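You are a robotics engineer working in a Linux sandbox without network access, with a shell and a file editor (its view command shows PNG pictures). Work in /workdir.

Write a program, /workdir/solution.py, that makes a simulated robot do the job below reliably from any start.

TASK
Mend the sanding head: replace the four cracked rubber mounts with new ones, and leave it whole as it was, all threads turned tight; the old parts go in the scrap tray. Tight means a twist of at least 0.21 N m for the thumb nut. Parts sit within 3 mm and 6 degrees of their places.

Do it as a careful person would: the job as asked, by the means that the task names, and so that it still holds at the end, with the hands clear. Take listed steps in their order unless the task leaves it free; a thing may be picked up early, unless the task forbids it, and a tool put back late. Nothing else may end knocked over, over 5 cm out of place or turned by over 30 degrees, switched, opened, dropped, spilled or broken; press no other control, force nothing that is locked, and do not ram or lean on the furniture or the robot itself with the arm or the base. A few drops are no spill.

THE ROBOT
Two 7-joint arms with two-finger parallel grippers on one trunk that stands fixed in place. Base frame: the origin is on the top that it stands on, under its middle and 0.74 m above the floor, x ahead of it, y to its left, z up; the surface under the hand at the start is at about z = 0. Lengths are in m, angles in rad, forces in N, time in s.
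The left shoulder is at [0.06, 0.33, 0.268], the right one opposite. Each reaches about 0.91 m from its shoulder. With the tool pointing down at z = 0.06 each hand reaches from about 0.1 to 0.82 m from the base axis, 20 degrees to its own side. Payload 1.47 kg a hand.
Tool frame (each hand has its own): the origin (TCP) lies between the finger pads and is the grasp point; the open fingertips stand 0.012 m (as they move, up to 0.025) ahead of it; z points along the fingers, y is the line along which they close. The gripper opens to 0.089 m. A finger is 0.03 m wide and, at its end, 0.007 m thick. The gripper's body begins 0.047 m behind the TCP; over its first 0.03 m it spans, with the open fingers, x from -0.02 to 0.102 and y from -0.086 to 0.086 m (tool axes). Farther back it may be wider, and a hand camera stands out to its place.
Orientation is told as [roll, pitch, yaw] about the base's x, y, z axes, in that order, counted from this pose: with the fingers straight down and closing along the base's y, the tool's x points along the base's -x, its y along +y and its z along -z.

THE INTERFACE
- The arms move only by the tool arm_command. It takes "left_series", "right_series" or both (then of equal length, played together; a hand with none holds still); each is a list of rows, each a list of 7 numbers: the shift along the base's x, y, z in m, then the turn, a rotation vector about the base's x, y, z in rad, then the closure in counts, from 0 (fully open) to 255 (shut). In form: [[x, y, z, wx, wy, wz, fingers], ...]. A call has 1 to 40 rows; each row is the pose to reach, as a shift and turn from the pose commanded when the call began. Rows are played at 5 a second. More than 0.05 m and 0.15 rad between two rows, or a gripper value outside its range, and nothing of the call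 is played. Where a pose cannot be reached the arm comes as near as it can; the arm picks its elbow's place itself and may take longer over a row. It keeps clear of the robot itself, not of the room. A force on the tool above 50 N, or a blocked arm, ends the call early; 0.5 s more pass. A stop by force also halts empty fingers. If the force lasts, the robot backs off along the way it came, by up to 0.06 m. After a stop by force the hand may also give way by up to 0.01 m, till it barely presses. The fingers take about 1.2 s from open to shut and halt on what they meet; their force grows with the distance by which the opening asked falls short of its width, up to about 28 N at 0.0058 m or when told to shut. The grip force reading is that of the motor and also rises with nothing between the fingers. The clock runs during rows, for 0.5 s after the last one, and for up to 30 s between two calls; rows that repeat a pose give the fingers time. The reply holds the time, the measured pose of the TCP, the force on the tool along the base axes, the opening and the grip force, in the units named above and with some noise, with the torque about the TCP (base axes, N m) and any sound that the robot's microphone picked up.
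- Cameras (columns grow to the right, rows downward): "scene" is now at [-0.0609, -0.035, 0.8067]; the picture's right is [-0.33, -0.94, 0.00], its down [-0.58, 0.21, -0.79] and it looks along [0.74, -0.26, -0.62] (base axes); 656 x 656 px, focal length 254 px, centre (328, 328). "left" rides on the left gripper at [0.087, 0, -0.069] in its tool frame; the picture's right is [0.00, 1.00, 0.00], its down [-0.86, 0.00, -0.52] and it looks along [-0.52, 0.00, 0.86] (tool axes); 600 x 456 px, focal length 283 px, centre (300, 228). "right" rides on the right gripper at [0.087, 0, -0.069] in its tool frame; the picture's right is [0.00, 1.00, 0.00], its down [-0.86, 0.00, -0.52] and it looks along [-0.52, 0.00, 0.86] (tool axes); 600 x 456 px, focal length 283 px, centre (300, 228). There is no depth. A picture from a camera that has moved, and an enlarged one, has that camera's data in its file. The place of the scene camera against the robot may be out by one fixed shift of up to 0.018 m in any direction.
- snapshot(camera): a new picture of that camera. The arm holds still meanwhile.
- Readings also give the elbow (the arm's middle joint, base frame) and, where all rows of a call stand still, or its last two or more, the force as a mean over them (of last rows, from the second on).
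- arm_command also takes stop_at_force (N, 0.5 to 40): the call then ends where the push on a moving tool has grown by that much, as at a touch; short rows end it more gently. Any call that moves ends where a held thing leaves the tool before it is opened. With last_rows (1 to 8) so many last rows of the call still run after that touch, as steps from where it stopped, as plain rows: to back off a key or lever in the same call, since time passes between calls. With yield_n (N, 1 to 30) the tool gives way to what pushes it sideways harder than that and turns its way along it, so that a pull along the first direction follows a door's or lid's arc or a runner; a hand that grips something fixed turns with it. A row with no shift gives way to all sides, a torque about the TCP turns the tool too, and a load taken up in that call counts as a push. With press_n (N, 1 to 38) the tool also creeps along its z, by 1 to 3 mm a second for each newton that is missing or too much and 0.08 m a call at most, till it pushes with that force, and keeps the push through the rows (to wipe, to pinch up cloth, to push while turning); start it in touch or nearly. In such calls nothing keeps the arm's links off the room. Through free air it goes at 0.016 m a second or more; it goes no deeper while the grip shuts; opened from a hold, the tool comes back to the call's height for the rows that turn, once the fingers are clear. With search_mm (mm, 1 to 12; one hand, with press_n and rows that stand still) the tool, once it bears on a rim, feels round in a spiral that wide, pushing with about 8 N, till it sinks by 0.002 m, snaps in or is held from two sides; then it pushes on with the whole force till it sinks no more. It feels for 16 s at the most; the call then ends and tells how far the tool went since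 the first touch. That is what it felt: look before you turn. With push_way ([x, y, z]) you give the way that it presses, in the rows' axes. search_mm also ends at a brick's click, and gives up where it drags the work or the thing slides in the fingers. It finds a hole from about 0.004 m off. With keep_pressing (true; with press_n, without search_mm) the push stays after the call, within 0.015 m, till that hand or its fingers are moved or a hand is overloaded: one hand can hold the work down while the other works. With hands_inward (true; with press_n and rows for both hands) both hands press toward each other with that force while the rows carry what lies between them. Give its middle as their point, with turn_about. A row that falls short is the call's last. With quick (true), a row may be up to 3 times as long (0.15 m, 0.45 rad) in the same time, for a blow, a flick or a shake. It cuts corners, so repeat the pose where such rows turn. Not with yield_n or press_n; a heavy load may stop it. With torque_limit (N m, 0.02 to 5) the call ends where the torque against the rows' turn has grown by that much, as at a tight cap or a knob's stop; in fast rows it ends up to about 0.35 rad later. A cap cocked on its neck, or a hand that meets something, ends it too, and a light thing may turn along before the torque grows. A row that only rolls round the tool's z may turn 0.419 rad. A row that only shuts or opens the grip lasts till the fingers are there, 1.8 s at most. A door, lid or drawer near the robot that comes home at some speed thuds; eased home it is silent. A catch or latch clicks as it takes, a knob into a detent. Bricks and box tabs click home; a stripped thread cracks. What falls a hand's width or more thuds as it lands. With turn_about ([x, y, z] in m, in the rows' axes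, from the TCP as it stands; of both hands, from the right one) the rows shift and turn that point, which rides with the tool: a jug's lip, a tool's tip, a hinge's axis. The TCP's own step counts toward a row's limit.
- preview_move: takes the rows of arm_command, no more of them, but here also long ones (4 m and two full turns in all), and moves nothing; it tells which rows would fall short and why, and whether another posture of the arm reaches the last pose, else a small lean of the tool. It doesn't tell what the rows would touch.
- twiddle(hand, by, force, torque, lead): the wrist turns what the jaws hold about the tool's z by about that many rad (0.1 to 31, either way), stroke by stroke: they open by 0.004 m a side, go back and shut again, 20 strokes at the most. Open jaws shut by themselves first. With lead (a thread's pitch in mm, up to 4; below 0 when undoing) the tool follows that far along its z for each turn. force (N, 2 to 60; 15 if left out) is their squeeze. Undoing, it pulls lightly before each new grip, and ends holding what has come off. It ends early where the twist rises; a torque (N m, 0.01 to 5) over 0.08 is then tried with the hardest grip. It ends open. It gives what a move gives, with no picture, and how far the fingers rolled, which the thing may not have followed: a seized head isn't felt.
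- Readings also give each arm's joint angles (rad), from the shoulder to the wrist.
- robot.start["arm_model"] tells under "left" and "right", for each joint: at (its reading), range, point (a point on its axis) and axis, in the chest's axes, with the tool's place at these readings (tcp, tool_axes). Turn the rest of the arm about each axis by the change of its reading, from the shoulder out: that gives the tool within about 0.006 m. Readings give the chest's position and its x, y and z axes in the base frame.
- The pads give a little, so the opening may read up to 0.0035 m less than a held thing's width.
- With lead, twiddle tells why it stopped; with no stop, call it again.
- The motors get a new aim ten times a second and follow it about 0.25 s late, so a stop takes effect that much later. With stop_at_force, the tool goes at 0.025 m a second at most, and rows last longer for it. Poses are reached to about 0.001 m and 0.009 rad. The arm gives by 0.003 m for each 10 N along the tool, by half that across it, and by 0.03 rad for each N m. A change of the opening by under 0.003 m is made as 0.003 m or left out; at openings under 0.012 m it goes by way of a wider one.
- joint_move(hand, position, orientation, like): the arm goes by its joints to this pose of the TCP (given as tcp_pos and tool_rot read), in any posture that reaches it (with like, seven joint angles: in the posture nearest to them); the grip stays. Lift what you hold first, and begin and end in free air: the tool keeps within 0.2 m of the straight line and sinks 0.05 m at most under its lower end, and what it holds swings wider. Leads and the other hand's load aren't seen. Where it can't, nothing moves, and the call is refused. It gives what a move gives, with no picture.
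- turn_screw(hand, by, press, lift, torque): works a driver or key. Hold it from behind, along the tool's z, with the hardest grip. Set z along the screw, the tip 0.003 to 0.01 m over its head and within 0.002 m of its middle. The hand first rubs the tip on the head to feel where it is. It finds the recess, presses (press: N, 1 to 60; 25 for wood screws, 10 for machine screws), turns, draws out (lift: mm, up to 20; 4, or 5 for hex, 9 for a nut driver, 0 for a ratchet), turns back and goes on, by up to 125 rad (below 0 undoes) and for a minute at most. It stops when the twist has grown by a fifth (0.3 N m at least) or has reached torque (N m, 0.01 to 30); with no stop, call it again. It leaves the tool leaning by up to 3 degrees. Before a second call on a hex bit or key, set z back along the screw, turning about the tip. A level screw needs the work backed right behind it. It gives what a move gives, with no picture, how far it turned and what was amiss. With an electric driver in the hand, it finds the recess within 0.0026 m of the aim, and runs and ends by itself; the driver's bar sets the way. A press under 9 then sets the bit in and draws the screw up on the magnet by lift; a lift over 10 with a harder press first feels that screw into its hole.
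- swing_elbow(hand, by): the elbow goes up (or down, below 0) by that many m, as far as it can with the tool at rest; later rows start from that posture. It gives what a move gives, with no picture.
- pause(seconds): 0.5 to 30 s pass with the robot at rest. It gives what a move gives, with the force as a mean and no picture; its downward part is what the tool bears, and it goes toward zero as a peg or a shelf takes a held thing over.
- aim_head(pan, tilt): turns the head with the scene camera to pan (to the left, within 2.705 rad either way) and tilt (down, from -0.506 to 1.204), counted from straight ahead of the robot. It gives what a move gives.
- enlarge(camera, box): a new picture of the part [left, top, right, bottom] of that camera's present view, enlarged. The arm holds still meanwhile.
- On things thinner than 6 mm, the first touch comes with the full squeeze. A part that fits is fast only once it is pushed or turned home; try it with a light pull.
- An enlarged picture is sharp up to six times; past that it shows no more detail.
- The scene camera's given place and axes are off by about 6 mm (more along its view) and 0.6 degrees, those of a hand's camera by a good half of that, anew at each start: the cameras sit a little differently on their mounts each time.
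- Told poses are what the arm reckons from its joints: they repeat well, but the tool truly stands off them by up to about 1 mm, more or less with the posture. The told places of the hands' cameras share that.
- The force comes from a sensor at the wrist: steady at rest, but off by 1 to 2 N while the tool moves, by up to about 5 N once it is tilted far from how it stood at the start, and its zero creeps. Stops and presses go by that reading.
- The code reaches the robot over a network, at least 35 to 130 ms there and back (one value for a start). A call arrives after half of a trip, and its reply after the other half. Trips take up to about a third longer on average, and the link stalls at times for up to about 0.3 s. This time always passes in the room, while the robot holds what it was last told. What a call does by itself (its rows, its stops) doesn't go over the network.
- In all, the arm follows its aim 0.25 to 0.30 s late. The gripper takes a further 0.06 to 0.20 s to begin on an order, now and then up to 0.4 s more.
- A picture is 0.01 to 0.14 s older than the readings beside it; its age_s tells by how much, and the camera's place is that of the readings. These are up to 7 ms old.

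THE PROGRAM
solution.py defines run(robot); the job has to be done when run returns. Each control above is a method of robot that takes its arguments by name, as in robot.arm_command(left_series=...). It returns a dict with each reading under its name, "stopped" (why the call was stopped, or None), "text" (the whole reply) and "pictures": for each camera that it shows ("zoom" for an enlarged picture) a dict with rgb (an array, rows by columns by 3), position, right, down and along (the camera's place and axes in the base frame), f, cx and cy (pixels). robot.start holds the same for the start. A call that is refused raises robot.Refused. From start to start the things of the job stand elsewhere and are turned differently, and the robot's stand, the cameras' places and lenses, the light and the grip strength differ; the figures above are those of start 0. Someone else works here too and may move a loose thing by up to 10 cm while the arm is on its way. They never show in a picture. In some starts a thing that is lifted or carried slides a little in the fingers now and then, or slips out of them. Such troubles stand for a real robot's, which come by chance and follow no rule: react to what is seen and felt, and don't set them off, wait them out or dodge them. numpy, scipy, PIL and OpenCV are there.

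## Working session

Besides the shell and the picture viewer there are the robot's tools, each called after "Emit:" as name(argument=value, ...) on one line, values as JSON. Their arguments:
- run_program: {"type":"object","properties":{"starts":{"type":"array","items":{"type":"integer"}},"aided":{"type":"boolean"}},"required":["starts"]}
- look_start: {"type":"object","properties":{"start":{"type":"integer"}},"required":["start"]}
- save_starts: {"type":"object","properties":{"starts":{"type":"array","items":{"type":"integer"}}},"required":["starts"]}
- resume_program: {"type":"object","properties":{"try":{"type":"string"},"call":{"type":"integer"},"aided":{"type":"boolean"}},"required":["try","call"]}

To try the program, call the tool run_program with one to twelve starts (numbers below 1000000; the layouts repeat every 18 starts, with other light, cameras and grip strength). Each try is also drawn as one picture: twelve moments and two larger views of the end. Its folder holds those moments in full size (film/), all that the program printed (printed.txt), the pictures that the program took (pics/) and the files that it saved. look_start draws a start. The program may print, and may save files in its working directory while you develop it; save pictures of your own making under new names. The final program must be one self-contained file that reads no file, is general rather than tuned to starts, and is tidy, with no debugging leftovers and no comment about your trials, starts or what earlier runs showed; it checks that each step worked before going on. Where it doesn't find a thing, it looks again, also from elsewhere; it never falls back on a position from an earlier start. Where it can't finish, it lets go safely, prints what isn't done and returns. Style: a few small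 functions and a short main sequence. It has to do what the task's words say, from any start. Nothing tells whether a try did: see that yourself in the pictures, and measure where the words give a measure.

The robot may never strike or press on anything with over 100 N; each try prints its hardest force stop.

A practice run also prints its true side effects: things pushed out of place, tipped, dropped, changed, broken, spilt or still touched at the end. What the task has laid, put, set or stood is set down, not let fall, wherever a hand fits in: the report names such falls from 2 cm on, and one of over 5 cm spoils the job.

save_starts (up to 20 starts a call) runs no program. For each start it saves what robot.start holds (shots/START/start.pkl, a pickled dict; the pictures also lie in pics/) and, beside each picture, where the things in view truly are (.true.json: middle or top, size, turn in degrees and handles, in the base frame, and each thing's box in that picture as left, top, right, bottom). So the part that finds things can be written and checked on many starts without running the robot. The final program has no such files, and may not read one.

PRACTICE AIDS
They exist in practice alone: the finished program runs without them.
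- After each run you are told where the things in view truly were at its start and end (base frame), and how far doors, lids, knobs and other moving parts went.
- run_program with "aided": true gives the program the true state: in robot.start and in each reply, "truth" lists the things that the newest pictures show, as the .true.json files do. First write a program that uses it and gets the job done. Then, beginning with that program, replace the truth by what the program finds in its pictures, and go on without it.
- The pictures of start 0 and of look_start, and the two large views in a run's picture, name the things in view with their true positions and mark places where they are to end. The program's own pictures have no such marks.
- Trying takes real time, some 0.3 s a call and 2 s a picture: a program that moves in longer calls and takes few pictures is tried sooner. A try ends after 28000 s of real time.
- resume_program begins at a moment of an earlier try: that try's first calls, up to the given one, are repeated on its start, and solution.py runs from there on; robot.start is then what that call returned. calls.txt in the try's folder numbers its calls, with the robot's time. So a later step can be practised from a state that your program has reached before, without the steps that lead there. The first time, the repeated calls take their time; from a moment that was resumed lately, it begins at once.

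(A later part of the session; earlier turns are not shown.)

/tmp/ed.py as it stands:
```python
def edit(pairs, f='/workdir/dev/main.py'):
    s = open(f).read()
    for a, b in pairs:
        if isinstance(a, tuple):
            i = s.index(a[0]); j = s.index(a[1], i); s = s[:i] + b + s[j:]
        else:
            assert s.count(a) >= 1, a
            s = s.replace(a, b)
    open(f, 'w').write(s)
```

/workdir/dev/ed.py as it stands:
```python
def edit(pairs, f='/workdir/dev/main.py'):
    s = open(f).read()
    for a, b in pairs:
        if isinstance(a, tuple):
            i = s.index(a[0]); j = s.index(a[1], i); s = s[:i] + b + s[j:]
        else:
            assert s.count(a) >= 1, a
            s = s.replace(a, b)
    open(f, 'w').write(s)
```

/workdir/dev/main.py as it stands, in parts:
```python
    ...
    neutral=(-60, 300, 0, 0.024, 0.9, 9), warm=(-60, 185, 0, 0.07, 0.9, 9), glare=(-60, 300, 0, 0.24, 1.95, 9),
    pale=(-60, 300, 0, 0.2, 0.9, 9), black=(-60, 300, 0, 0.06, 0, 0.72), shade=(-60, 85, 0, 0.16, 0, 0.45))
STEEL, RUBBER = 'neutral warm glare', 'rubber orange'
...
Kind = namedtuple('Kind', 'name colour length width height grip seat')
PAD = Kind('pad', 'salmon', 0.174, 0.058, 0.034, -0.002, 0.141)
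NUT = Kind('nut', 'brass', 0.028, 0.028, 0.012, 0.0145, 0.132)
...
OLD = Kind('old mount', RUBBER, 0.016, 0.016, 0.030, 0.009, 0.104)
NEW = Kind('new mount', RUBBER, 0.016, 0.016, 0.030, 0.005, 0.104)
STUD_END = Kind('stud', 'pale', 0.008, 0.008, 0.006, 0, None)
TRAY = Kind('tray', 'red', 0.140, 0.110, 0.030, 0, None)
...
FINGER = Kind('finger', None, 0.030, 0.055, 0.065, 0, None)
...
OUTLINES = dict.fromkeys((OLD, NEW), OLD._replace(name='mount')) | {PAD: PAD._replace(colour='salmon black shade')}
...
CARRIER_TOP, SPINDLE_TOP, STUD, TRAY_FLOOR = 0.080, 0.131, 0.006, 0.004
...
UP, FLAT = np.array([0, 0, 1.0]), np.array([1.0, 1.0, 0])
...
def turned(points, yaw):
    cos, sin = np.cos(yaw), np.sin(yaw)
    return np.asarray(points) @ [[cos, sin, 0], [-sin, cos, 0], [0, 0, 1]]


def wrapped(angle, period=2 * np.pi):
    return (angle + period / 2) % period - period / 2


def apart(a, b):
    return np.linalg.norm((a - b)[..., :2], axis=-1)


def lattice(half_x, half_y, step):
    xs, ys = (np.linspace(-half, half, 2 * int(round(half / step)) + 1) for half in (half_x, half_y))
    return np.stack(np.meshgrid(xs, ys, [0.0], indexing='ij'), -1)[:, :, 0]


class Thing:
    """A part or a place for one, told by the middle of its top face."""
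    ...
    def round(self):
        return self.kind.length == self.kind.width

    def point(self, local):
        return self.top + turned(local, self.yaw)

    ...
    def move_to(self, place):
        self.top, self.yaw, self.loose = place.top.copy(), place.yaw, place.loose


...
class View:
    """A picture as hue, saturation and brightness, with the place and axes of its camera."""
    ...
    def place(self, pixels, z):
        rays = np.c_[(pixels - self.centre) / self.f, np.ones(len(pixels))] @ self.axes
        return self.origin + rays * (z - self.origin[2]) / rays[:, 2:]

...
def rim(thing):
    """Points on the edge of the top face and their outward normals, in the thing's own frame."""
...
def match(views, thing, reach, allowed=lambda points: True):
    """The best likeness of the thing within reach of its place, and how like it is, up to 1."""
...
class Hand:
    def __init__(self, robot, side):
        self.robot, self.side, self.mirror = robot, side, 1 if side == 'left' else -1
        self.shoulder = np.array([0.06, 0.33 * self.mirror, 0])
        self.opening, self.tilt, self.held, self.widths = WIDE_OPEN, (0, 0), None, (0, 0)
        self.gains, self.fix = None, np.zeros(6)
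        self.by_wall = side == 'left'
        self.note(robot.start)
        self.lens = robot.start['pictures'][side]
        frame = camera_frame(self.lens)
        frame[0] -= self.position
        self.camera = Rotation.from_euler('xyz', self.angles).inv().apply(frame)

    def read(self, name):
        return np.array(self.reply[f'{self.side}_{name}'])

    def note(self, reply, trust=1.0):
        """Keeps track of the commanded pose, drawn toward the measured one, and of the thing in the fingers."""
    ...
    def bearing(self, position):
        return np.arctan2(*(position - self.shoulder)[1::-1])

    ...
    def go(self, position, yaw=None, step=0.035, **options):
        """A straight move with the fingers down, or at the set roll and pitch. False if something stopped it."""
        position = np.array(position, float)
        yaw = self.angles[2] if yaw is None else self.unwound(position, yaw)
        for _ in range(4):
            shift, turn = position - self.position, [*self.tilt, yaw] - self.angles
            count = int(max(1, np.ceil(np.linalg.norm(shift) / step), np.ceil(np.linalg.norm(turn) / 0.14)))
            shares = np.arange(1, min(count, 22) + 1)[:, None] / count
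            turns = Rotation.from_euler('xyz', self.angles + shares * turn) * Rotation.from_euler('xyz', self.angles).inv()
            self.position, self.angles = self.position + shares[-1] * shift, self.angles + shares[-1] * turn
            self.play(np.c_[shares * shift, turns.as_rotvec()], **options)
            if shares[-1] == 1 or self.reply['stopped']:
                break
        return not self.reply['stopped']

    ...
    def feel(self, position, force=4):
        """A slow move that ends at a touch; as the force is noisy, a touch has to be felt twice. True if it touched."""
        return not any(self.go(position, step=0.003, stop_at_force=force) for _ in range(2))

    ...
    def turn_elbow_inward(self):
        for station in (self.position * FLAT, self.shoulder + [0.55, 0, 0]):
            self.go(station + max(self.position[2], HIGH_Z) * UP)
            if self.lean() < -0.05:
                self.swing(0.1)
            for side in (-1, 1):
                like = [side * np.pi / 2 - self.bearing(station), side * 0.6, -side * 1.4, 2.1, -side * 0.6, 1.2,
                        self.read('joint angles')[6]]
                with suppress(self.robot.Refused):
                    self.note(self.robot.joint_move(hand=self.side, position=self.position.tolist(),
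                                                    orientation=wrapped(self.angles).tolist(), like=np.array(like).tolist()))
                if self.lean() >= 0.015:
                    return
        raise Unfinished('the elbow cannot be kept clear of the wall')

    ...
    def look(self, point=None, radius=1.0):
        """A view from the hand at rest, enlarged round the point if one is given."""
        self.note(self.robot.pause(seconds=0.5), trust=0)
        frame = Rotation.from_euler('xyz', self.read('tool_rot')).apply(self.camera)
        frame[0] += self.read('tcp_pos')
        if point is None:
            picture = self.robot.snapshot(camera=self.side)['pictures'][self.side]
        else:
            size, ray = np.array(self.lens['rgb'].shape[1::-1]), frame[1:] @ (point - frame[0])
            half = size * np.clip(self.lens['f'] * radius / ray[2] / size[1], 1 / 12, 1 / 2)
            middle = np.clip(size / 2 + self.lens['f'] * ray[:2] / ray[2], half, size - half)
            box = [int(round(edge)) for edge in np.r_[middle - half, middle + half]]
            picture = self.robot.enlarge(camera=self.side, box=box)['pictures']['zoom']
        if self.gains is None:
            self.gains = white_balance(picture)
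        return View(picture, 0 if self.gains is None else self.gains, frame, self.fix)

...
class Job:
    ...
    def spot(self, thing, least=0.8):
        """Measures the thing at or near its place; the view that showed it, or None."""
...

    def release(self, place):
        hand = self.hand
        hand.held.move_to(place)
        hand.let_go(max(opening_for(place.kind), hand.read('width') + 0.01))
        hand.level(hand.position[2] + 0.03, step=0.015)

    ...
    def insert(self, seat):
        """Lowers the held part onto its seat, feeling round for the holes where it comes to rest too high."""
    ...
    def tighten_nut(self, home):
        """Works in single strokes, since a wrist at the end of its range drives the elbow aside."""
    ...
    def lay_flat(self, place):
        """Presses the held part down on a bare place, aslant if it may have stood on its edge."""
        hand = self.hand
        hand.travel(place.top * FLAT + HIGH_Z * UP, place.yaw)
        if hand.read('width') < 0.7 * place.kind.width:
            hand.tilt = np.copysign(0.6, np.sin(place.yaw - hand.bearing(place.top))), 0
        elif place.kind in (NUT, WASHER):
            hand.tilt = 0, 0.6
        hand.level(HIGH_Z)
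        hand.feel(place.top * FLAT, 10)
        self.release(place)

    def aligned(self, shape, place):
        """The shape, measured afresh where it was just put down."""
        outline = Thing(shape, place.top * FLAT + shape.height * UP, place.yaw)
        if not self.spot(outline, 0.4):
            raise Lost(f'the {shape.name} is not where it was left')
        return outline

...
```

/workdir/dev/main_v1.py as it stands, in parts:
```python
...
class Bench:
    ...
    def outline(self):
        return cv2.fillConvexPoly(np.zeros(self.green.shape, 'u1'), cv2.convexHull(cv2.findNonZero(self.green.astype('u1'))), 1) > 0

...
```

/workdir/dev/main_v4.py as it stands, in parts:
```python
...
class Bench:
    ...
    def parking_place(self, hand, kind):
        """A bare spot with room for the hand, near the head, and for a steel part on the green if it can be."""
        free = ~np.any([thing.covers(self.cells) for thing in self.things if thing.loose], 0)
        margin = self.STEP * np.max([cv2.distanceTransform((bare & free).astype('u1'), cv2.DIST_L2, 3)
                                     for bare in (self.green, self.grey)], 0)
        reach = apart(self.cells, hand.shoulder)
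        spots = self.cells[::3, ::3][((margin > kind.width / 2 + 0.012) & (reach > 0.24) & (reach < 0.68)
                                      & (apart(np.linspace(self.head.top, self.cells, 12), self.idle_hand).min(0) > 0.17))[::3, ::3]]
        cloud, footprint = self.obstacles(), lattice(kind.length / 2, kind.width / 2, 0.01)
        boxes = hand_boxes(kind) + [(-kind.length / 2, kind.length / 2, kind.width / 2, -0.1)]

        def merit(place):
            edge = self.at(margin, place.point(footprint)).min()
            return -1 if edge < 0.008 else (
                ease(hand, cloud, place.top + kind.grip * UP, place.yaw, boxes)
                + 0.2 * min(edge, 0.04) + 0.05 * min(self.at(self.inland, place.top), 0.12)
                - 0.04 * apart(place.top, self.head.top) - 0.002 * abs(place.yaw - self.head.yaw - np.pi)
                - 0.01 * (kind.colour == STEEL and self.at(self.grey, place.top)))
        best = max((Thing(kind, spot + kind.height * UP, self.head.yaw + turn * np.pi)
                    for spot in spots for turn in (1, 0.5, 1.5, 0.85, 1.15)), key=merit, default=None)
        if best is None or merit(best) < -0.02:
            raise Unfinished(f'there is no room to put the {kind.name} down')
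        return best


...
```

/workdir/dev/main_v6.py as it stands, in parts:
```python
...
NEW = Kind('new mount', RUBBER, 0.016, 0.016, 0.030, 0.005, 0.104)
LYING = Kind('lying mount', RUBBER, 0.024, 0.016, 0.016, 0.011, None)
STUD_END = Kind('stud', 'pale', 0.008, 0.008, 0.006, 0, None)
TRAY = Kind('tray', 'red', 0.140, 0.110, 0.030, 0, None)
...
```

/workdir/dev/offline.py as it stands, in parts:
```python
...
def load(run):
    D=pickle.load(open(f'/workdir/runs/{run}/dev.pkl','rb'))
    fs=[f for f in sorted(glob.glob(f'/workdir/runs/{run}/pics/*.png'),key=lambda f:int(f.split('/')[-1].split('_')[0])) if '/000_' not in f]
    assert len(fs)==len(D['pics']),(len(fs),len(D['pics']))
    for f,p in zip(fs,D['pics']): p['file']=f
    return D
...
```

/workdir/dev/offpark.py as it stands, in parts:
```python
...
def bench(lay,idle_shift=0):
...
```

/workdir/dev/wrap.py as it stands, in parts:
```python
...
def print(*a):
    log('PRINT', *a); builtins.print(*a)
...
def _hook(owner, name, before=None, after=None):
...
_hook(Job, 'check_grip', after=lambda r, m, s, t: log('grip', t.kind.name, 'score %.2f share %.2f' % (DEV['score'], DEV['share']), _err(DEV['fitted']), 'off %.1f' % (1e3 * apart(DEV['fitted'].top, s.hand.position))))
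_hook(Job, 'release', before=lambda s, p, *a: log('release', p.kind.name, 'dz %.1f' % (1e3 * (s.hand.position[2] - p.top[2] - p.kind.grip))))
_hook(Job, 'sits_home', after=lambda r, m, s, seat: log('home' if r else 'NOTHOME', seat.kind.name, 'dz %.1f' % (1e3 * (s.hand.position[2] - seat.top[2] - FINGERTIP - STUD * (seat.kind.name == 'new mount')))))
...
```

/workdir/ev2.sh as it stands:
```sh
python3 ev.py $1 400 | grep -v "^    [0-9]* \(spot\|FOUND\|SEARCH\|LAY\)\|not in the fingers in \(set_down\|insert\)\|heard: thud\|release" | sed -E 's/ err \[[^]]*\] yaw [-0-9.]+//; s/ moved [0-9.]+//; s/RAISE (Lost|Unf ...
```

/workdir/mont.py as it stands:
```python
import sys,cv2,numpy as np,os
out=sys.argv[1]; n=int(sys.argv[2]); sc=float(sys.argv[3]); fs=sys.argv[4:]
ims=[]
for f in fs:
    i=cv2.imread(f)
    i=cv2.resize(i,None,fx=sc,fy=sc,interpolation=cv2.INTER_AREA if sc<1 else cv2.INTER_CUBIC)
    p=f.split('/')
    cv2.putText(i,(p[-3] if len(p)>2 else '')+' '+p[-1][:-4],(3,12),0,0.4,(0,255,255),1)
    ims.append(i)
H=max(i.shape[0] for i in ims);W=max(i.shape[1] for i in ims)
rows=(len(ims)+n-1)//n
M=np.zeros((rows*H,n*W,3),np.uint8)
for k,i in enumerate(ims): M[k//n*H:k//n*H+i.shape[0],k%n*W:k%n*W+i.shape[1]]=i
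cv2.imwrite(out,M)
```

Emit:
run_program(starts=[0,1,6,8,14], aided=true)

```text
start 0: the program ran to its end; ended at 478 s after 249 calls; force stops 0; side effects: none; picture: runs/041_start0/film.png
truly, at the start (base frame, m): new rubber mount middle [0.39, -0.343, 0.028], turned -35.0 degrees; new rubber mount middle [0.416, -0.307, 0.028], turned -35.0 degrees; new rubber mount middle [0.442, -0.27, 0.028], turned -35.0 degrees; new rubber mount middle [0.469, -0.233, 0.028], turned -35.0 degrees; pad plate middle [0.506, -0.414, 0.109], turned -45.0 degrees; sanding pad middle [0.506, -0.414, 0.124], turned -45.0 degrees; cracked rubber mount middle [0.449, -0.383, 0.092], turned -45.0 degrees; cracked rubber mount middle [0.474, -0.357, 0.092], turned -45.0 degrees; cracked rubber mount middle [0.537, -0.47, 0.092], turned -45.0 degrees; scrap tray top [0.667, -0.493, 0.004], turned 127.0 degrees; spares block middle [0.413, -0.277, 0.008], turned -35.0 degrees; leaflet middle [0.743, -0.223, 0.133], turned -38.0 degrees; scrap tray middle [0.667, -0.493, 0.015], turned 127.0 degrees
truly, at the end (base frame, m): new rubber mount middle [0.39, -0.343, 0.028], turned -35.0 degrees; new rubber mount middle [0.416, -0.307, 0.028], turned -35.0 degrees; new rubber mount middle [0.442, -0.27, 0.028], turned -35.0 degrees; new rubber mount middle [0.469, -0.233, 0.028], turned -35.0 degrees; pad plate middle [0.506, -0.414, 0.109], turned -45.0 degrees; sanding pad middle [0.506, -0.414, 0.124], turned -45.0 degrees; cracked rubber mount middle [0.474, -0.357, 0.092], turned -45.0 degrees; scrap tray top [0.667, -0.493, 0.004], turned 127.0 degrees; spares block middle [0.413, -0.277, 0.008], turned -35.0 degrees; scrap tray middle [0.667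, -0.493, 0.015], turned 127.0 degrees; leaflet middle [0.743, -0.223, 0.133], turned -38.0 degrees; walnut panel middle [0.696, -0.682, 0.047], turned -45.0 degrees; walnut panel middle [0.803, -0.576, 0.047], turned -45.0 degrees; panel rack middle [0.75, -0.629, 0.012], turned -45.0 degrees; cross bar middle [0.659, -0.734, 0.015], turned -45.0 degrees; cross bar middle [0.622, -0.771, 0.015], turned -45.0 degrees

start 1: the program ran to its end; ended at 654 s after 350 calls; force stops 0; side effects: none; picture: runs/041_start1/film.png
truly, at the start (base frame, m): new rubber mount middle [0.467, 0.289, 0.028], turned 52.0 degrees; new rubber mount middle [0.432, 0.317, 0.028], turned 52.0 degrees; new rubber mount middle [0.396, 0.345, 0.028], turned 52.0 degrees; new rubber mount middle [0.361, 0.372, 0.028], turned 52.0 degrees; pad plate middle [0.484, 0.435, 0.109], turned 45.0 degrees; sanding pad middle [0.484, 0.435, 0.124], turned 45.0 degrees; cracked rubber mount middle [0.453, 0.378, 0.092], turned 45.0 degrees; cracked rubber mount middle [0.428, 0.404, 0.092], turned 45.0 degrees; cracked rubber mount middle [0.515, 0.492, 0.092], turned 45.0 degrees; scrap tray top [0.656, 0.525, 0.004], turned 38.0 degrees; leaflet middle [0.371, 0.578, 0.133], turned 46.0 degrees; leaflet middle [-0.006, 0.459, 0.811], turned 45.0 degrees
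truly, at the end (base frame, m): new rubber mount middle [0.467, 0.289, 0.028], turned 52.0 degrees; new rubber mount middle [0.432, 0.317, 0.028], turned 52.0 degrees; sanding pad middle [0.484, 0.435, 0.124], turned 45.0 degrees; leaflet middle [0.371, 0.578, 0.133], turned 46.0 degrees; spares block middle [0.401, 0.315, 0.008], turned 52.0 degrees; scrap tray middle [0.656, 0.525, 0.015], turned 38.0 degrees; panel rack middle [0.7, 0.679, 0.012], turned 45.0 degrees

start 6: the program ran to its end; ended at 541 s after 302 calls; force stops 0; side effects: none; picture: runs/041_start6/film.png
truly, at the start (base frame, m): new rubber mount middle [0.495, 0.246, 0.028], turned 46.0 degrees; new rubber mount middle [0.463, 0.277, 0.028], turned 46.0 degrees; new rubber mount middle [0.43, 0.308, 0.028], turned 46.0 degrees; new rubber mount middle [0.398, 0.339, 0.028], turned 46.0 degrees; pad plate middle [0.484, 0.435, 0.109], turned 45.0 degrees; sanding pad middle [0.484, 0.435, 0.124], turned 45.0 degrees; cracked rubber mount middle [0.453, 0.378, 0.092], turned 45.0 degrees; scrap tray top [0.634, 0.426, 0.004], turned -22.0 degrees; spares block middle [0.433, 0.278, 0.008], turned 46.0 degrees; leaflet middle [0.327, 0.689, 0.133], turned 59.0 degrees
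truly, at the end (base frame, m): new rubber mount middle [0.495, 0.246, 0.028], turned 46.0 degrees; new rubber mount middle [0.463, 0.277, 0.028], turned 46.0 degrees; new rubber mount middle [0.43, 0.308, 0.028], turned 46.0 degrees; sanding pad middle [0.484, 0.435, 0.124], turned 45.0 degrees; scrap tray top [0.634, 0.426, 0.004], turned -22.0 degrees; spares block middle [0.433, 0.278, 0.008], turned 46.0 degrees; scrap tray middle [0.634, 0.426, 0.015], turned -22.0 degrees; leaflet middle [0.327, 0.689, 0.133], turned 59.0 degrees

start 8: the program ran to its end; ended at 474 s after 237 calls; force stops 0; side effects: none; picture: runs/041_start8/film.png
truly, at the start (base frame, m): new rubber mount middle [0.378, -0.437, 0.028], turned -36.0 degrees; new rubber mount middle [0.404, -0.401, 0.028], turned -36.0 degrees; new rubber mount middle [0.431, -0.364, 0.028], turned -36.0 degrees; new rubber mount middle [0.457, -0.328, 0.028], turned -36.0 degrees; pad plate middle [0.541, -0.449, 0.109], turned -45.0 degrees; sanding pad middle [0.541, -0.449, 0.124], turned -45.0 degrees; cracked rubber mount middle [0.484, -0.418, 0.092], turned -45.0 degrees; cracked rubber mount middle [0.572, -0.506, 0.092], turned -45.0 degrees; scrap tray top [0.46, -0.563, 0.004], turned -124.0 degrees; spares block middle [0.401, -0.371, 0.008], turned -36.0 degrees; scrap tray middle [0.46, -0.563, 0.015], turned -124.0 degrees; leaflet middle [0.699, -0.292, 0.133], turned -48.0 degrees
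truly, at the end (base frame, m): new rubber mount middle [0.378, -0.437, 0.028], turned -36.0 degrees; new rubber mount middle [0.404, -0.401, 0.028], turned -36.0 degrees; new rubber mount middle [0.431, -0.364, 0.028], turned -36.0 degrees; new rubber mount middle [0.457, -0.328, 0.028], turned -36.0 degrees; pad plate middle [0.541, -0.449, 0.109], turned -45.0 degrees; sanding pad middle [0.541, -0.449, 0.124], turned -45.0 degrees; scrap tray top [0.46, -0.563, 0.004], turned -124.0 degrees; leaflet middle [0.699, -0.292, 0.133], turned -48.0 degrees; spares block middle [0.401, -0.371, 0.008], turned -36.0 degrees; scrap tray middle [0.46, -0.563, 0.015], turned -124.0 degrees; walnut panel middle [0.767, -0.682, 0.047], turned -45.0 degrees; walnut panel middle [0.732, -0.718, 0.047], turned -45.0 degrees; walnut panel middle [0.838, -0.612, 0.047], turned -45.0 degrees; panel rack middle [0.785, -0.665, 0.012], turned -45.0 degrees

start 14: the program ran to its end; ended at 500 s after 301 calls; force stops 0; side effects: none; picture: runs/041_start14/film.png
truly, at the start (base frame, m): new rubber mount middle [0.503, 0.212, 0.028], turned 36.0 degrees; new rubber mount middle [0.476, 0.248, 0.028], turned 36.0 degrees; new rubber mount middle [0.449, 0.284, 0.028], turned 36.0 degrees; new rubber mount middle [0.423, 0.32, 0.028], turned 36.0 degrees; pad plate middle [0.484, 0.435, 0.109], turned 45.0 degrees; sanding pad middle [0.484, 0.435, 0.124], turned 45.0 degrees; cracked rubber mount middle [0.453, 0.378, 0.092], turned 45.0 degrees; cracked rubber mount middle [0.428, 0.404, 0.092], turned 45.0 degrees; cracked rubber mount middle [0.515, 0.492, 0.092], turned 45.0 degrees; scrap tray top [0.627, 0.558, 0.004], turned 46.0 degrees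; leaflet middle [0.336, 0.638, 0.133], turned 48.0 degrees; spares block middle [0.447, 0.254, 0.008], turned 36.0 degrees; leaflet middle [-0.006, 0.459, 0.811], turned 45.0 degrees
truly, at the end (base frame, m): new rubber mount middle [0.503, 0.212, 0.028], turned 36.0 degrees; new rubber mount middle [0.476, 0.248, 0.028], turned 36.0 degrees; new rubber mount middle [0.449, 0.284, 0.028], turned 36.0 degrees; new rubber mount middle [0.423, 0.32, 0.028], turned 36.0 degrees; pad plate middle [0.484, 0.435, 0.109], turned 45.0 degrees; thick washer middle [0.484, 0.435, 0.117], turned 45.0 degrees; thumb nut middle [0.484, 0.435, 0.126], turned 45.0 degrees; sanding pad middle [0.602, 0.346, 0.017], turned -136.0 degrees; cracked rubber mount middle [0.453, 0.378, 0.092], turned 45.0 degrees; cracked rubber mount middle [0.541, 0.466, 0.092], turned 45.0 degrees; scrap tray top [0.627, 0.558, 0.004], turned 46.0 degrees; spares block middle [0.447, 0.254, 0.008], turned 36.0 degrees; scrap tray middle [0.627, 0.558, 0.015], turned 46.0 degrees; leaflet middle [0.336, 0.638, 0.133], turned 48.0 degrees; walnut panel middle [0.753, 0.626, 0.047], turned 45.0 degrees; walnut panel middle [0.718, 0.661, 0.047], turned 45.0 degrees
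Stopped: the pad was not found. Not done: take apart,  nothing,  nothing,  nothing
```

```bash
cd /workdir; bash ev2.sh 041 22; last() { ls runs/$1/pics/*_zoom.png | tail -$2 | head -1; }; python3 mont.py /tmp/m.png 3 0.6 $(last 041_start14 1) $(last 041_start14 2) $(last 041_start14 3)
```

```text
41_start0 END calls 249 real 289 t=477.4 searches 0 homes 1 err mean 1.4
51 DROP pad staged by turning over
51 TIP pad [ 0.4061 -0.5205  0.034 ]
55 GRAB pad [ 0.4067 -0.5195  0.034 ]
64 grabbed 0.0489
105 tipped
143 NOSPOT pad score 0.00 share 0.00 tilt 180
143 GRAB pad [ 0.3033 -0.1156  0.0328]
152 grabbed 0.0491
165 NOSPOT pad score 0.00 share 0.00 tilt 180
165 TIP pad [ 0.4061 -0.5205  0.034 ]
172 GRAB pad [ 0.4167 -0.5105  0.034 ]
181 grabbed 0.05
221 tipped
233 grip pad score 0.55 share 0.32 tilt 0 off 3.9
247 DELIVERED
41_start1 END calls 350 real 392 t=654.3 searches 0 homes 1 err mean 0.7
65 DROP pad staged by turning over
65 TIP pad [0.6013 0.3253 0.034 ]
69 GRAB pad [0.601  0.3256 0.034 ]
78 grabbed 0.0491
122 tipped
173 NOSPOT pad score 0.00 share 0.00 tilt 180
173 GRAB pad [0.3014 0.0693 0.0308]
183 grabbed 0.0495
198 NOSPOT pad score 0.00 share 0.01 tilt 180
198 TIP pad [0.6013 0.3253 0.034 ]
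202 NOSPOT pad score 0.23 share 0.04 tilt 180
202 ! pad is not where it was left in tip_over
227 NOSPOT pad score 0.21 share 0.05 tilt 180
242 NOSPOT pad score 0.00 share 0.00 tilt 180
242 GRAB pad [0.6004 0.323  0.0327]
251 grabbed 0.0491
264 NOSPOT pad score 0.00 share 0.00 tilt 180
264 TIP pad [0.6013 0.3253 0.034 ]
267 GRAB pad [0.6091 0.3163 0.034 ]
276 grabbed 0.0491
41_start6 END calls 302 real 324 t=541.2 searches 0 homes 1 err mean 0.6
65 DROP pad staged by turning over
65 TIP pad [0.5377 0.6224 0.034 ]
69 GRAB pad [0.5371 0.6223 0.034 ]
78 grabbed 0.0493
127 tipped
179 NOSPOT pad score 0.00 share 0.00 tilt 180
179 GRAB pad [0.2804 0.0085 0.0326]
189 grabbed 0.0493
209 NOSPOT pad score 0.00 share 0.00 no truth
209 TIP pad [0.5377 0.6224 0.034 ]
212 GRAB pad [0.5377 0.624  0.034 ]
221 grabbed 0.0493
270 tipped
300 DELIVERED
41_start8 END calls 237 real 281 t=474.4 searches 0 homes 1 err mean 1.7
48 DROP pad staged by turning over
48 TIP pad [ 0.6009 -0.629   0.034 ]
52 GRAB pad [ 0.6012 -0.6282  0.034 ]
61 grabbed 0.0492
101 tipped
136 NOSPOT pad score 0.00 share 0.00 tilt 180
136 GRAB pad [ 0.3121 -0.147   0.0322]
145 grabbed 0.0492
158 NOSPOT pad score 0.00 share 0.00 tilt 180
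158 TIP pad [ 0.6009 -0.629   0.034 ]
161 GRAB pad [ 0.6066 -0.6277  0.034 ]
170 grabbed 0.0492
210 tipped
235 DELIVERED
41_start14 END calls 301 real 284 t=500.3 searches 0 homes 0 err mean 1.2
67 DROP pad staged by turning over
67 TIP pad [0.6004 0.3469 0.034 ]
71 GRAB pad [0.6003 0.3463 0.034 ]
81 grabbed 0.0491
126 tipped
179 NOSPOT pad score 0.00 share 0.00 tilt 180
179 GRAB pad [0.2706 0.0148 0.0295]
189 grabbed 0.0491
206 NOSPOT pad score 0.00 share 0.01 tilt 180
206 TIP pad [0.6004 0.3469 0.034 ]
209 NOSPOT pad score 0.15 share 0.02 tilt 180
209 ! pad is not where it was left in tip_over
235 NOSPOT pad score 0.13 share 0.02 tilt 180
239 NOSPOT pad score 0.12 share 0.06 tilt 180
253 NOSPOT pad score 0.00 share 0.00 tilt 180
253 GRAB pad [0.6009 0.3456 0.0317]
262 ! pad is not in the fingers in grab
288 NOSPOT pad score 0.21 share 0.22 tilt 180
291 NOSPOT pad score 0.20 share 0.08 tilt 180
295 NOSPOT pad score 0.24 share 0.06 tilt 180
```

View /tmp/m.png

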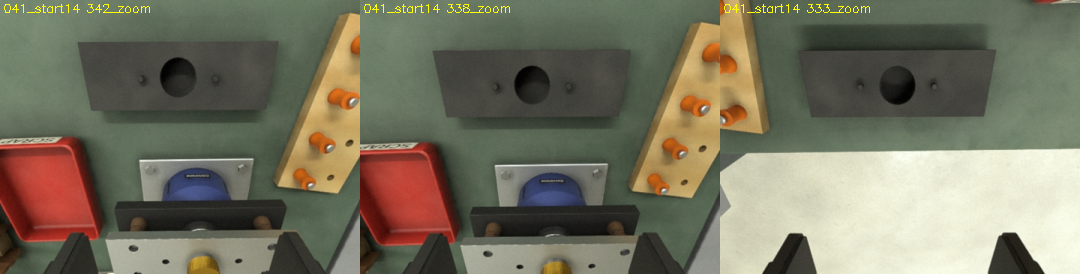

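```bash
cd /workdir; cat > /tmp/t.py <<'P'
import sys,pickle,json,glob,numpy as np,cv2
sys.path.insert(0,'dev'); import main as M
for r,n in (('041_start14','342'),('041_start14','333'),('041_start1',None),('041_start6',None),('041_start0',None),('041_start8',None)):
    d=pickle.load(open(f'runs/{r}/dev.pkl','rb'))
    zs=sorted(glob.glob(f'runs/{r}/pics/*_zoom.png'))
    out=[]
    for f in ([f'runs/{r}/pics/{n}_zoom.png'] if n else zs[5:12]):
        rgb=cv2.imread(f)[...,::-1]; j=json.load(open(f[:-3]+'json'))
        pic=dict(rgb=rgb,f=1,cx=0,cy=0)
        v=M.View(pic,d['gains'],np.vstack([np.zeros(3),np.eye(3)]))
        h=v.hsv
        y,x=(130,200) if n else (140,200)
        out.append(np.median(h[y-10:y+10,x-25:x+10].reshape(-1,3),0).round(3).tolist())
    print(r,[[round(a,2) for a in o] for o in out])
P
python3 /tmp/t.py
```

```text
041_start14 [[60.28, 0.01, 0.79]]
041_start14 [[28.84, 0.01, 0.75]]
041_start1 [[33.3, 0.02, 0.79], [37.7, 0.02, 0.7], [42.51, 0.01, 0.68], [39.05, 0.01, 0.79], [37.51, 0.01, 0.75], [31.29, 0.01, 0.76], [69.33, 0.01, 0.66]]
041_start6 [[37.71, 0.03, 0.56], [37.62, 0.03, 0.54], [40.97, 0.03, 0.52], [38.72, 0.03, 0.58], [36.41, 0.03, 0.63], [35.93, 0.03, 0.53], [8.91, 0.47, 1.33]]
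041_start0 [[9.14, 0.45, 1.51], [46.58, 0.02, 0.51], [35.17, 0.02, 0.6], [43.24, 0.02, 0.58], [33.5, 0.02, 0.53], [29.07, 0.02, 0.52], [32.87, 0.02, 0.56]]
041_start8 [[43.41, 0.02, 0.54], [34.65, 0.03, 0.5], [32.96, 0.03, 0.5], [32.16, 0.02, 0.65], [29.39, 0.01, 0.68], [34.06, 0.02, 0.54], [8.54, 0.47, 1.43]]
```

```bash
cd /workdir; sed -i 's/black=(-60, 300, 0, 0.06, 0, 0.72)/black=(-60, 300, 0, 0.06, 0, 0.88)/' dev/main.py; awk 'length>120{print FNR": "$0}' dev/main.py; sed -n '/^class Job/,$p' dev/main.py | sed -n '1,330p' | grep -n "" | sed -n '60,125p;165,200p' | cut -d: -f2-
```

```text
40: TIPPING = {NEW: (Kind('lying mount', RUBBER, 0.024, 0.016, 0.016, 0.011, None), [((0.008, 0.018), (0.016, 0.0185), 1.05)]),
295:             turns = Rotation.from_euler('xyz', self.angles + shares * turn) * Rotation.from_euler('xyz', self.angles).inv()
355:                                                     orientation=wrapped(self.angles).tolist(), like=np.array(like).tolist()))
400:         return [Thing(FINGER, self.position + turned([0, y, 0.05], self.angles[2]), self.angles[2]) for y in (-0.068, 0.068)]
420:     return [(0, end + 0.1, 0.09, floor + 0.02), (0, end + 0.16, 0.07, floor + 0.04), (0, end + 0.27, 0.09, floor + 0.09),
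476:                  lattice(0.012, 0.03, 0.01) + [0, 0.065, 0.07], lattice(0.014, 0.014, 0.007) + 0.1 * UP, SPINDLE_TOP * UP]
481:             clouds.append(thing.point(rim(thing)[0] if kind is TRAY else lattice(kind.length / 2, kind.width / 2, 0.008)))
491:         reach, detour = apart(self.cells, hand.shoulder), apart(np.linspace(self.head.top, self.cells, 12), self.idle_hand)
499:                 return hand.bearing(spot) + np.pi * np.array([0.35, 0.5, 0.65] + [-0.35, -0.5, -0.65] * (not hand.by_wall))
635:                 finds.append(match([view], Thing(kind, bench.head.top * FLAT + z * UP, outline.yaw), reach, self.within_reach))
    def search(self, outline, thing):
        """Looks over the whole workplace, and on the head, for the outline of a thing that fell or was moved."""
        bench, kind, finds = self.bench, outline.kind, []
        twins = [other for other in bench.things if other is not thing and other.kind.colour == kind.colour]
        self.hand.level(HIGH_Z)
        self.hand.jaws(WIDE_OPEN)
        for pose in BENCH_VIEWS + [(0.0, -0.05, 1.5), (0.1, -0.05, 1)]:
            view = self.look_over(bench.head, *pose)
            for other in twins + self.hand.open_fingers():
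                view.hide(other)
            for z, reach in [(kind.height, 0.55)] + [(kind.seat, 0.09)] * bool(kind.seat):
                finds.append(match([view], Thing(kind, bench.head.top * FLAT + z * UP, outline.yaw), reach, self.within_reach))
        for found, score in sorted(finds, key=lambda find: -find[1])[:4]:
            outline.move_to(found)
            with suppress(Unfinished):
                if score > 0.3 and (view := self.spot(outline, 0.4)) and self.within_reach(outline.top):
                    return view
        raise Unfinished(f'the {kind.name} was not found')

    def sound(self, point, yaw):
        """The height of what lies at the point, felt with the shut fingers."""
        hand, over = self.hand, point * FLAT + max(TRAVEL_Z, point[2] + FINGERTIP + 0.02) * UP
        hand.level(max(hand.position[2], over[2]))
        hand.jaws(0)
        hand.travel(over, yaw)
        hand.feel(point * FLAT + FINGERTIP * UP)
        return hand.position[2] - FINGERTIP

    def find_spares(self):
        view = self.locate(self.block)
        self.bench.things = [thing for thing in self.bench.things if thing not in self.spare_mounts]
        self.spare_mounts = []
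        for _ in MOUNT_HOLES:
            mount, score = match([view], Thing(NEW, self.block.top + (NEW.height - STUD) * UP, self.block.yaw), 0.1,
                                 self.block.covers)
            if score > 0.35:
                view.hide(mount)
                self.spare_mounts.append(self.bench.add(mount))

    def next_spare(self, mount):
        """Lets the mount be one of those on the block. False if one is missing there."""
        self.find_spares()
        if len(self.spare_mounts) + sum(thing.kind is NEW and not thing.loose for thing in self.bench.things) < 4:
            return False
        self.bench.things.remove(self.spare_mounts[-1])
        mount.move_to(self.spare_mounts.pop())
        return True

    def grip_yaw(self, thing, top, outline=None):
        cloud, boxes = self.bench.obstacles(but=thing), hand_boxes(thing.kind, askew=bool(outline))
        turns = np.radians(np.arange(-180, 180, 15) if (outline or thing).round else [0, 180])
        return thing.yaw + max(turns, key=lambda turn: ease(self.hand, cloud, top + thing.kind.grip * UP,
                                                            thing.yaw + turn, boxes) - 0.002 * abs(turn))

    def pick(self, thing):
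        hand, kind = self.hand, thing.kind
        if thing.loose and not self.spot(thing):
            raise Lost(f'the {kind.name} is not where it was left')
        yaw = self.grip_yaw(thing, thing.top) if thing.loose else thing.yaw
        grip = thing.top + kind.grip * UP
        hand.travel(grip * FLAT + TRAVEL_Z * UP, yaw)
        hand.jaws(opening_for(kind))
        hand.go(thing.top + (FINGERTIP + 0.01) * UP, yaw, step=0.01, stop_at_force=10)
        if hand.feel(grip, 6):
            if hand.position[2] > grip[2] + 0.003:
                raise Lost(f'the {kind.name} is not where it was seen')
        hand.level(hand.position[2] + 0.03, step=0.015)

    def set_down(self, place):
        rest = place.top + place.kind.grip * UP
        self.hand.travel(rest + 0.04 * UP, place.yaw)
        if not self.hand.feel(rest - 0.02 * UP) or self.hand.position[2] > rest[2] + 0.02:
            raise Unfinished(f'the place for the {place.kind.name} is not clear')
        self.release(place)

    def scrap(self, spot):
        mount = self.hand.held
        self.locate(self.tray)
        top = self.tray.point([*spot, TRAY_FLOOR + mount.kind.height - TRAY.height])
        self.set_down(Thing(mount.kind, top, self.grip_yaw(mount, top)))
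        mount.top[:2] = self.aligned(OUTLINES[OLD], mount).top[:2]

    def insert(self, seat):
        """Lowers the held part onto its seat, feeling round for the holes where it comes to rest too high."""
        hand, kind = self.hand, seat.kind
        home = seat.top + kind.grip * UP
        entry = {NEW: STUD, PLATE: 0.028, WASHER: 0.018, NUT: 0.012, PAD: 0.02}[kind]
        rests_at = home[2] + (THREAD_LENGTH + 0.001 if kind is NUT else 0)
        hand.travel(home + (entry + 0.01) * UP, seat.yaw)
        hand.feel(home - 0.004 * UP)
        if kind is PAD:
            hand.press(25)
        for width in (4, 4, 8):
            if hand.position[2] < rests_at + 0.0015:
                break
            hand.press(25 if kind is PAD else 8, search_mm=width)
        thing = hand.held
        if kind is NUT:
            self.tighten_nut(home)
            hand.held = thing
        self.release(seat)
        if not self.sits_home(seat):
```

```bash
cd /workdir; python3 - <<'P'
import sys; sys.path.insert(0,'dev')
from ed import edit
edit([
(("TIPPING = {","MOUNT_HOLES"),"""TIPPING = {NEW: (LYING, [((0.008, 0.018), (0.016, 0.0185), 1.05)]),
           PAD: (OUTLINES[PAD], [((0.0135, 0.087), (0.075, 0.0155), 1.0), ((0.087, 0.0205), (0.0115, 0.065), 1.4)])}
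"""),
("STUD_END = Kind(","LYING = Kind('lying mount', RUBBER, 0.024, 0.016, 0.016, 0.011, None)\nSTUD_END = Kind("),
("""            turns = Rotation.from_euler('xyz', self.angles + shares * turn) * Rotation.from_euler('xyz', self.angles).inv()
""","""            turns = rotation(self.angles + shares * turn) * rotation(self.angles).inv()
"""),
("Rotation.from_euler('xyz', self.angles).inv().apply(frame)","rotation(self.angles).inv().apply(frame)"),
("Rotation.from_euler('xyz', self.read('tool_rot'))","rotation(self.read('tool_rot'))"),
("def wrapped(","def rotation(angles):\n    return Rotation.from_euler('xyz', angles)\n\n\ndef wrapped("),
("""                with suppress(self.robot.Refused):
                    self.note(self.robot.joint_move(hand=self.side, position=self.position.tolist(),
                                                    orientation=wrapped(self.angles).tolist(), like=np.array(like).tolist()))
""","""                pose = dict(position=self.position.tolist(), orientation=wrapped(self.angles).tolist())
                with suppress(self.robot.Refused):
                    self.note(self.robot.joint_move(hand=self.side, like=np.array(like).tolist(), **pose))
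"""),
("""        return [Thing(FINGER, self.position + turned([0, y, 0.05], self.angles[2]), self.angles[2]) for y in (-0.068, 0.068)]
""","""        yaw = self.angles[2]
        return [Thing(FINGER, self.position + turned([0, y, 0.05], yaw), yaw) for y in (-0.068, 0.068)]
"""),
("""    return [(0, end + 0.1, 0.09, floor + 0.02), (0, end + 0.16, 0.07, floor + 0.04), (0, end + 0.27, 0.09, floor + 0.09),
            (-end - 0.12,""","""    return [(0, end + 0.1, 0.09, floor + 0.02), (0, end + 0.16, 0.07, floor + 0.04),
            (0, end + 0.27, 0.09, floor + 0.09),
            (-end - 0.12,"""),
("""lattice(0.014, 0.014, 0.007) + 0.1 * UP, SPINDLE_TOP * UP]""","""lattice(0.014, 0.014, 0.007) + 0.1 * UP,
                 SPINDLE_TOP * UP]"""),
("""            clouds.append(thing.point(rim(thing)[0] if kind is TRAY else lattice(kind.length / 2, kind.width / 2, 0.008)))
""","""            top = rim(thing)[0] if kind is TRAY else lattice(kind.length / 2, kind.width / 2, 0.008)
            clouds.append(thing.point(top))
"""),
("""        reach, detour = apart(self.cells, hand.shoulder), apart(np.linspace(self.head.top, self.cells, 12), self.idle_hand)
        roomy = (margin > kind.width / 2 + 0.012) & (reach > 0.24) & (reach < 0.66) & (detour.min(0) > 0.17)
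""","""        reach = apart(self.cells, hand.shoulder)
        from_idle_hand = apart(np.linspace(self.head.top, self.cells, 12), self.idle_hand).min(0)
        roomy = (margin > kind.width / 2 + 0.012) & (reach > 0.24) & (reach < 0.66) & (from_idle_hand > 0.17)
"""),
("""                return hand.bearing(spot) + np.pi * np.array([0.35, 0.5, 0.65] + [-0.35, -0.5, -0.65] * (not hand.by_wall))
""","""                across = np.pi * np.array([0.35, 0.5, 0.65])
                return hand.bearing(spot) + (across if hand.by_wall else np.r_[across, -across])
"""),
("""                finds.append(match([view], Thing(kind, bench.head.top * FLAT + z * UP, outline.yaw), reach, self.within_reach))
""","""                middle = Thing(kind, bench.head.top * FLAT + z * UP, outline.yaw)
                finds.append(match([view], middle, reach, self.within_reach))
"""),
("""        mount.top[:2] = self.aligned(OUTLINES[OLD], mount).top[:2]
""","""        if not self.spot(mount):  # it may have rolled over in the tray
            mount.move_to(self.aligned(OUTLINES[OLD], mount))
"""),
("""        thing = hand.held
        if kind is NUT:
            self.tighten_nut(home)
            hand.held = thing
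        self.release(seat)
""","""        thing = hand.held
        if kind is NUT:
            self.tighten_nut(home)
        self.release(thing, seat)
"""),
("""    def release(self, place):
        hand = self.hand
        hand.held.move_to(place)
""","""    def release(self, thing, place):
        hand = self.hand
        thing.move_to(place)
"""),
("""is not clear')
        self.release(place)""","""is not clear')
        self.release(self.hand.held, place)"""),
("""        hand.feel(place.top * FLAT, 10)
        self.release(place)""","""        hand.feel(place.top * FLAT, 10)
        self.release(hand.held, place)"""),
])
edit([("_hook(Job, 'release', before=lambda s, p, *a:","_hook(Job, 'release', before=lambda s, t, p:")],f='/workdir/dev/wrap.py')
P
awk 'length>120{print FNR": "$0}' dev/main.py; python3 - <<'P'
import ast,re
s=open('/workdir/dev/main.py').read(); t=ast.parse(s)
names=[n.name for n in ast.walk(t) if isinstance(n,(ast.FunctionDef,ast.ClassDef))]
names+=[x.id for n in t.body if isinstance(n,ast.Assign) for tg in n.targets for x in ast.walk(tg) if isinstance(x,ast.Name)]
print([n for n in names if len(re.findall(r'\b'+n+r'\b',s))<2], len(s.split('\n')))
print(sorted(((n.end_lineno-n.lineno+1,n.name) for n in ast.walk(t) if isinstance(n,ast.FunctionDef)),reverse=True)[:8])
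P
cp dev/main.py solution.py
```

```text
['run'] 926
[(31, 'parking_place'), (23, 'pick'), (21, 'insert'), (21, 'find_head'), (20, 'travel'), (19, 'search'), (18, 'recover'), (18, 'fit')]
```

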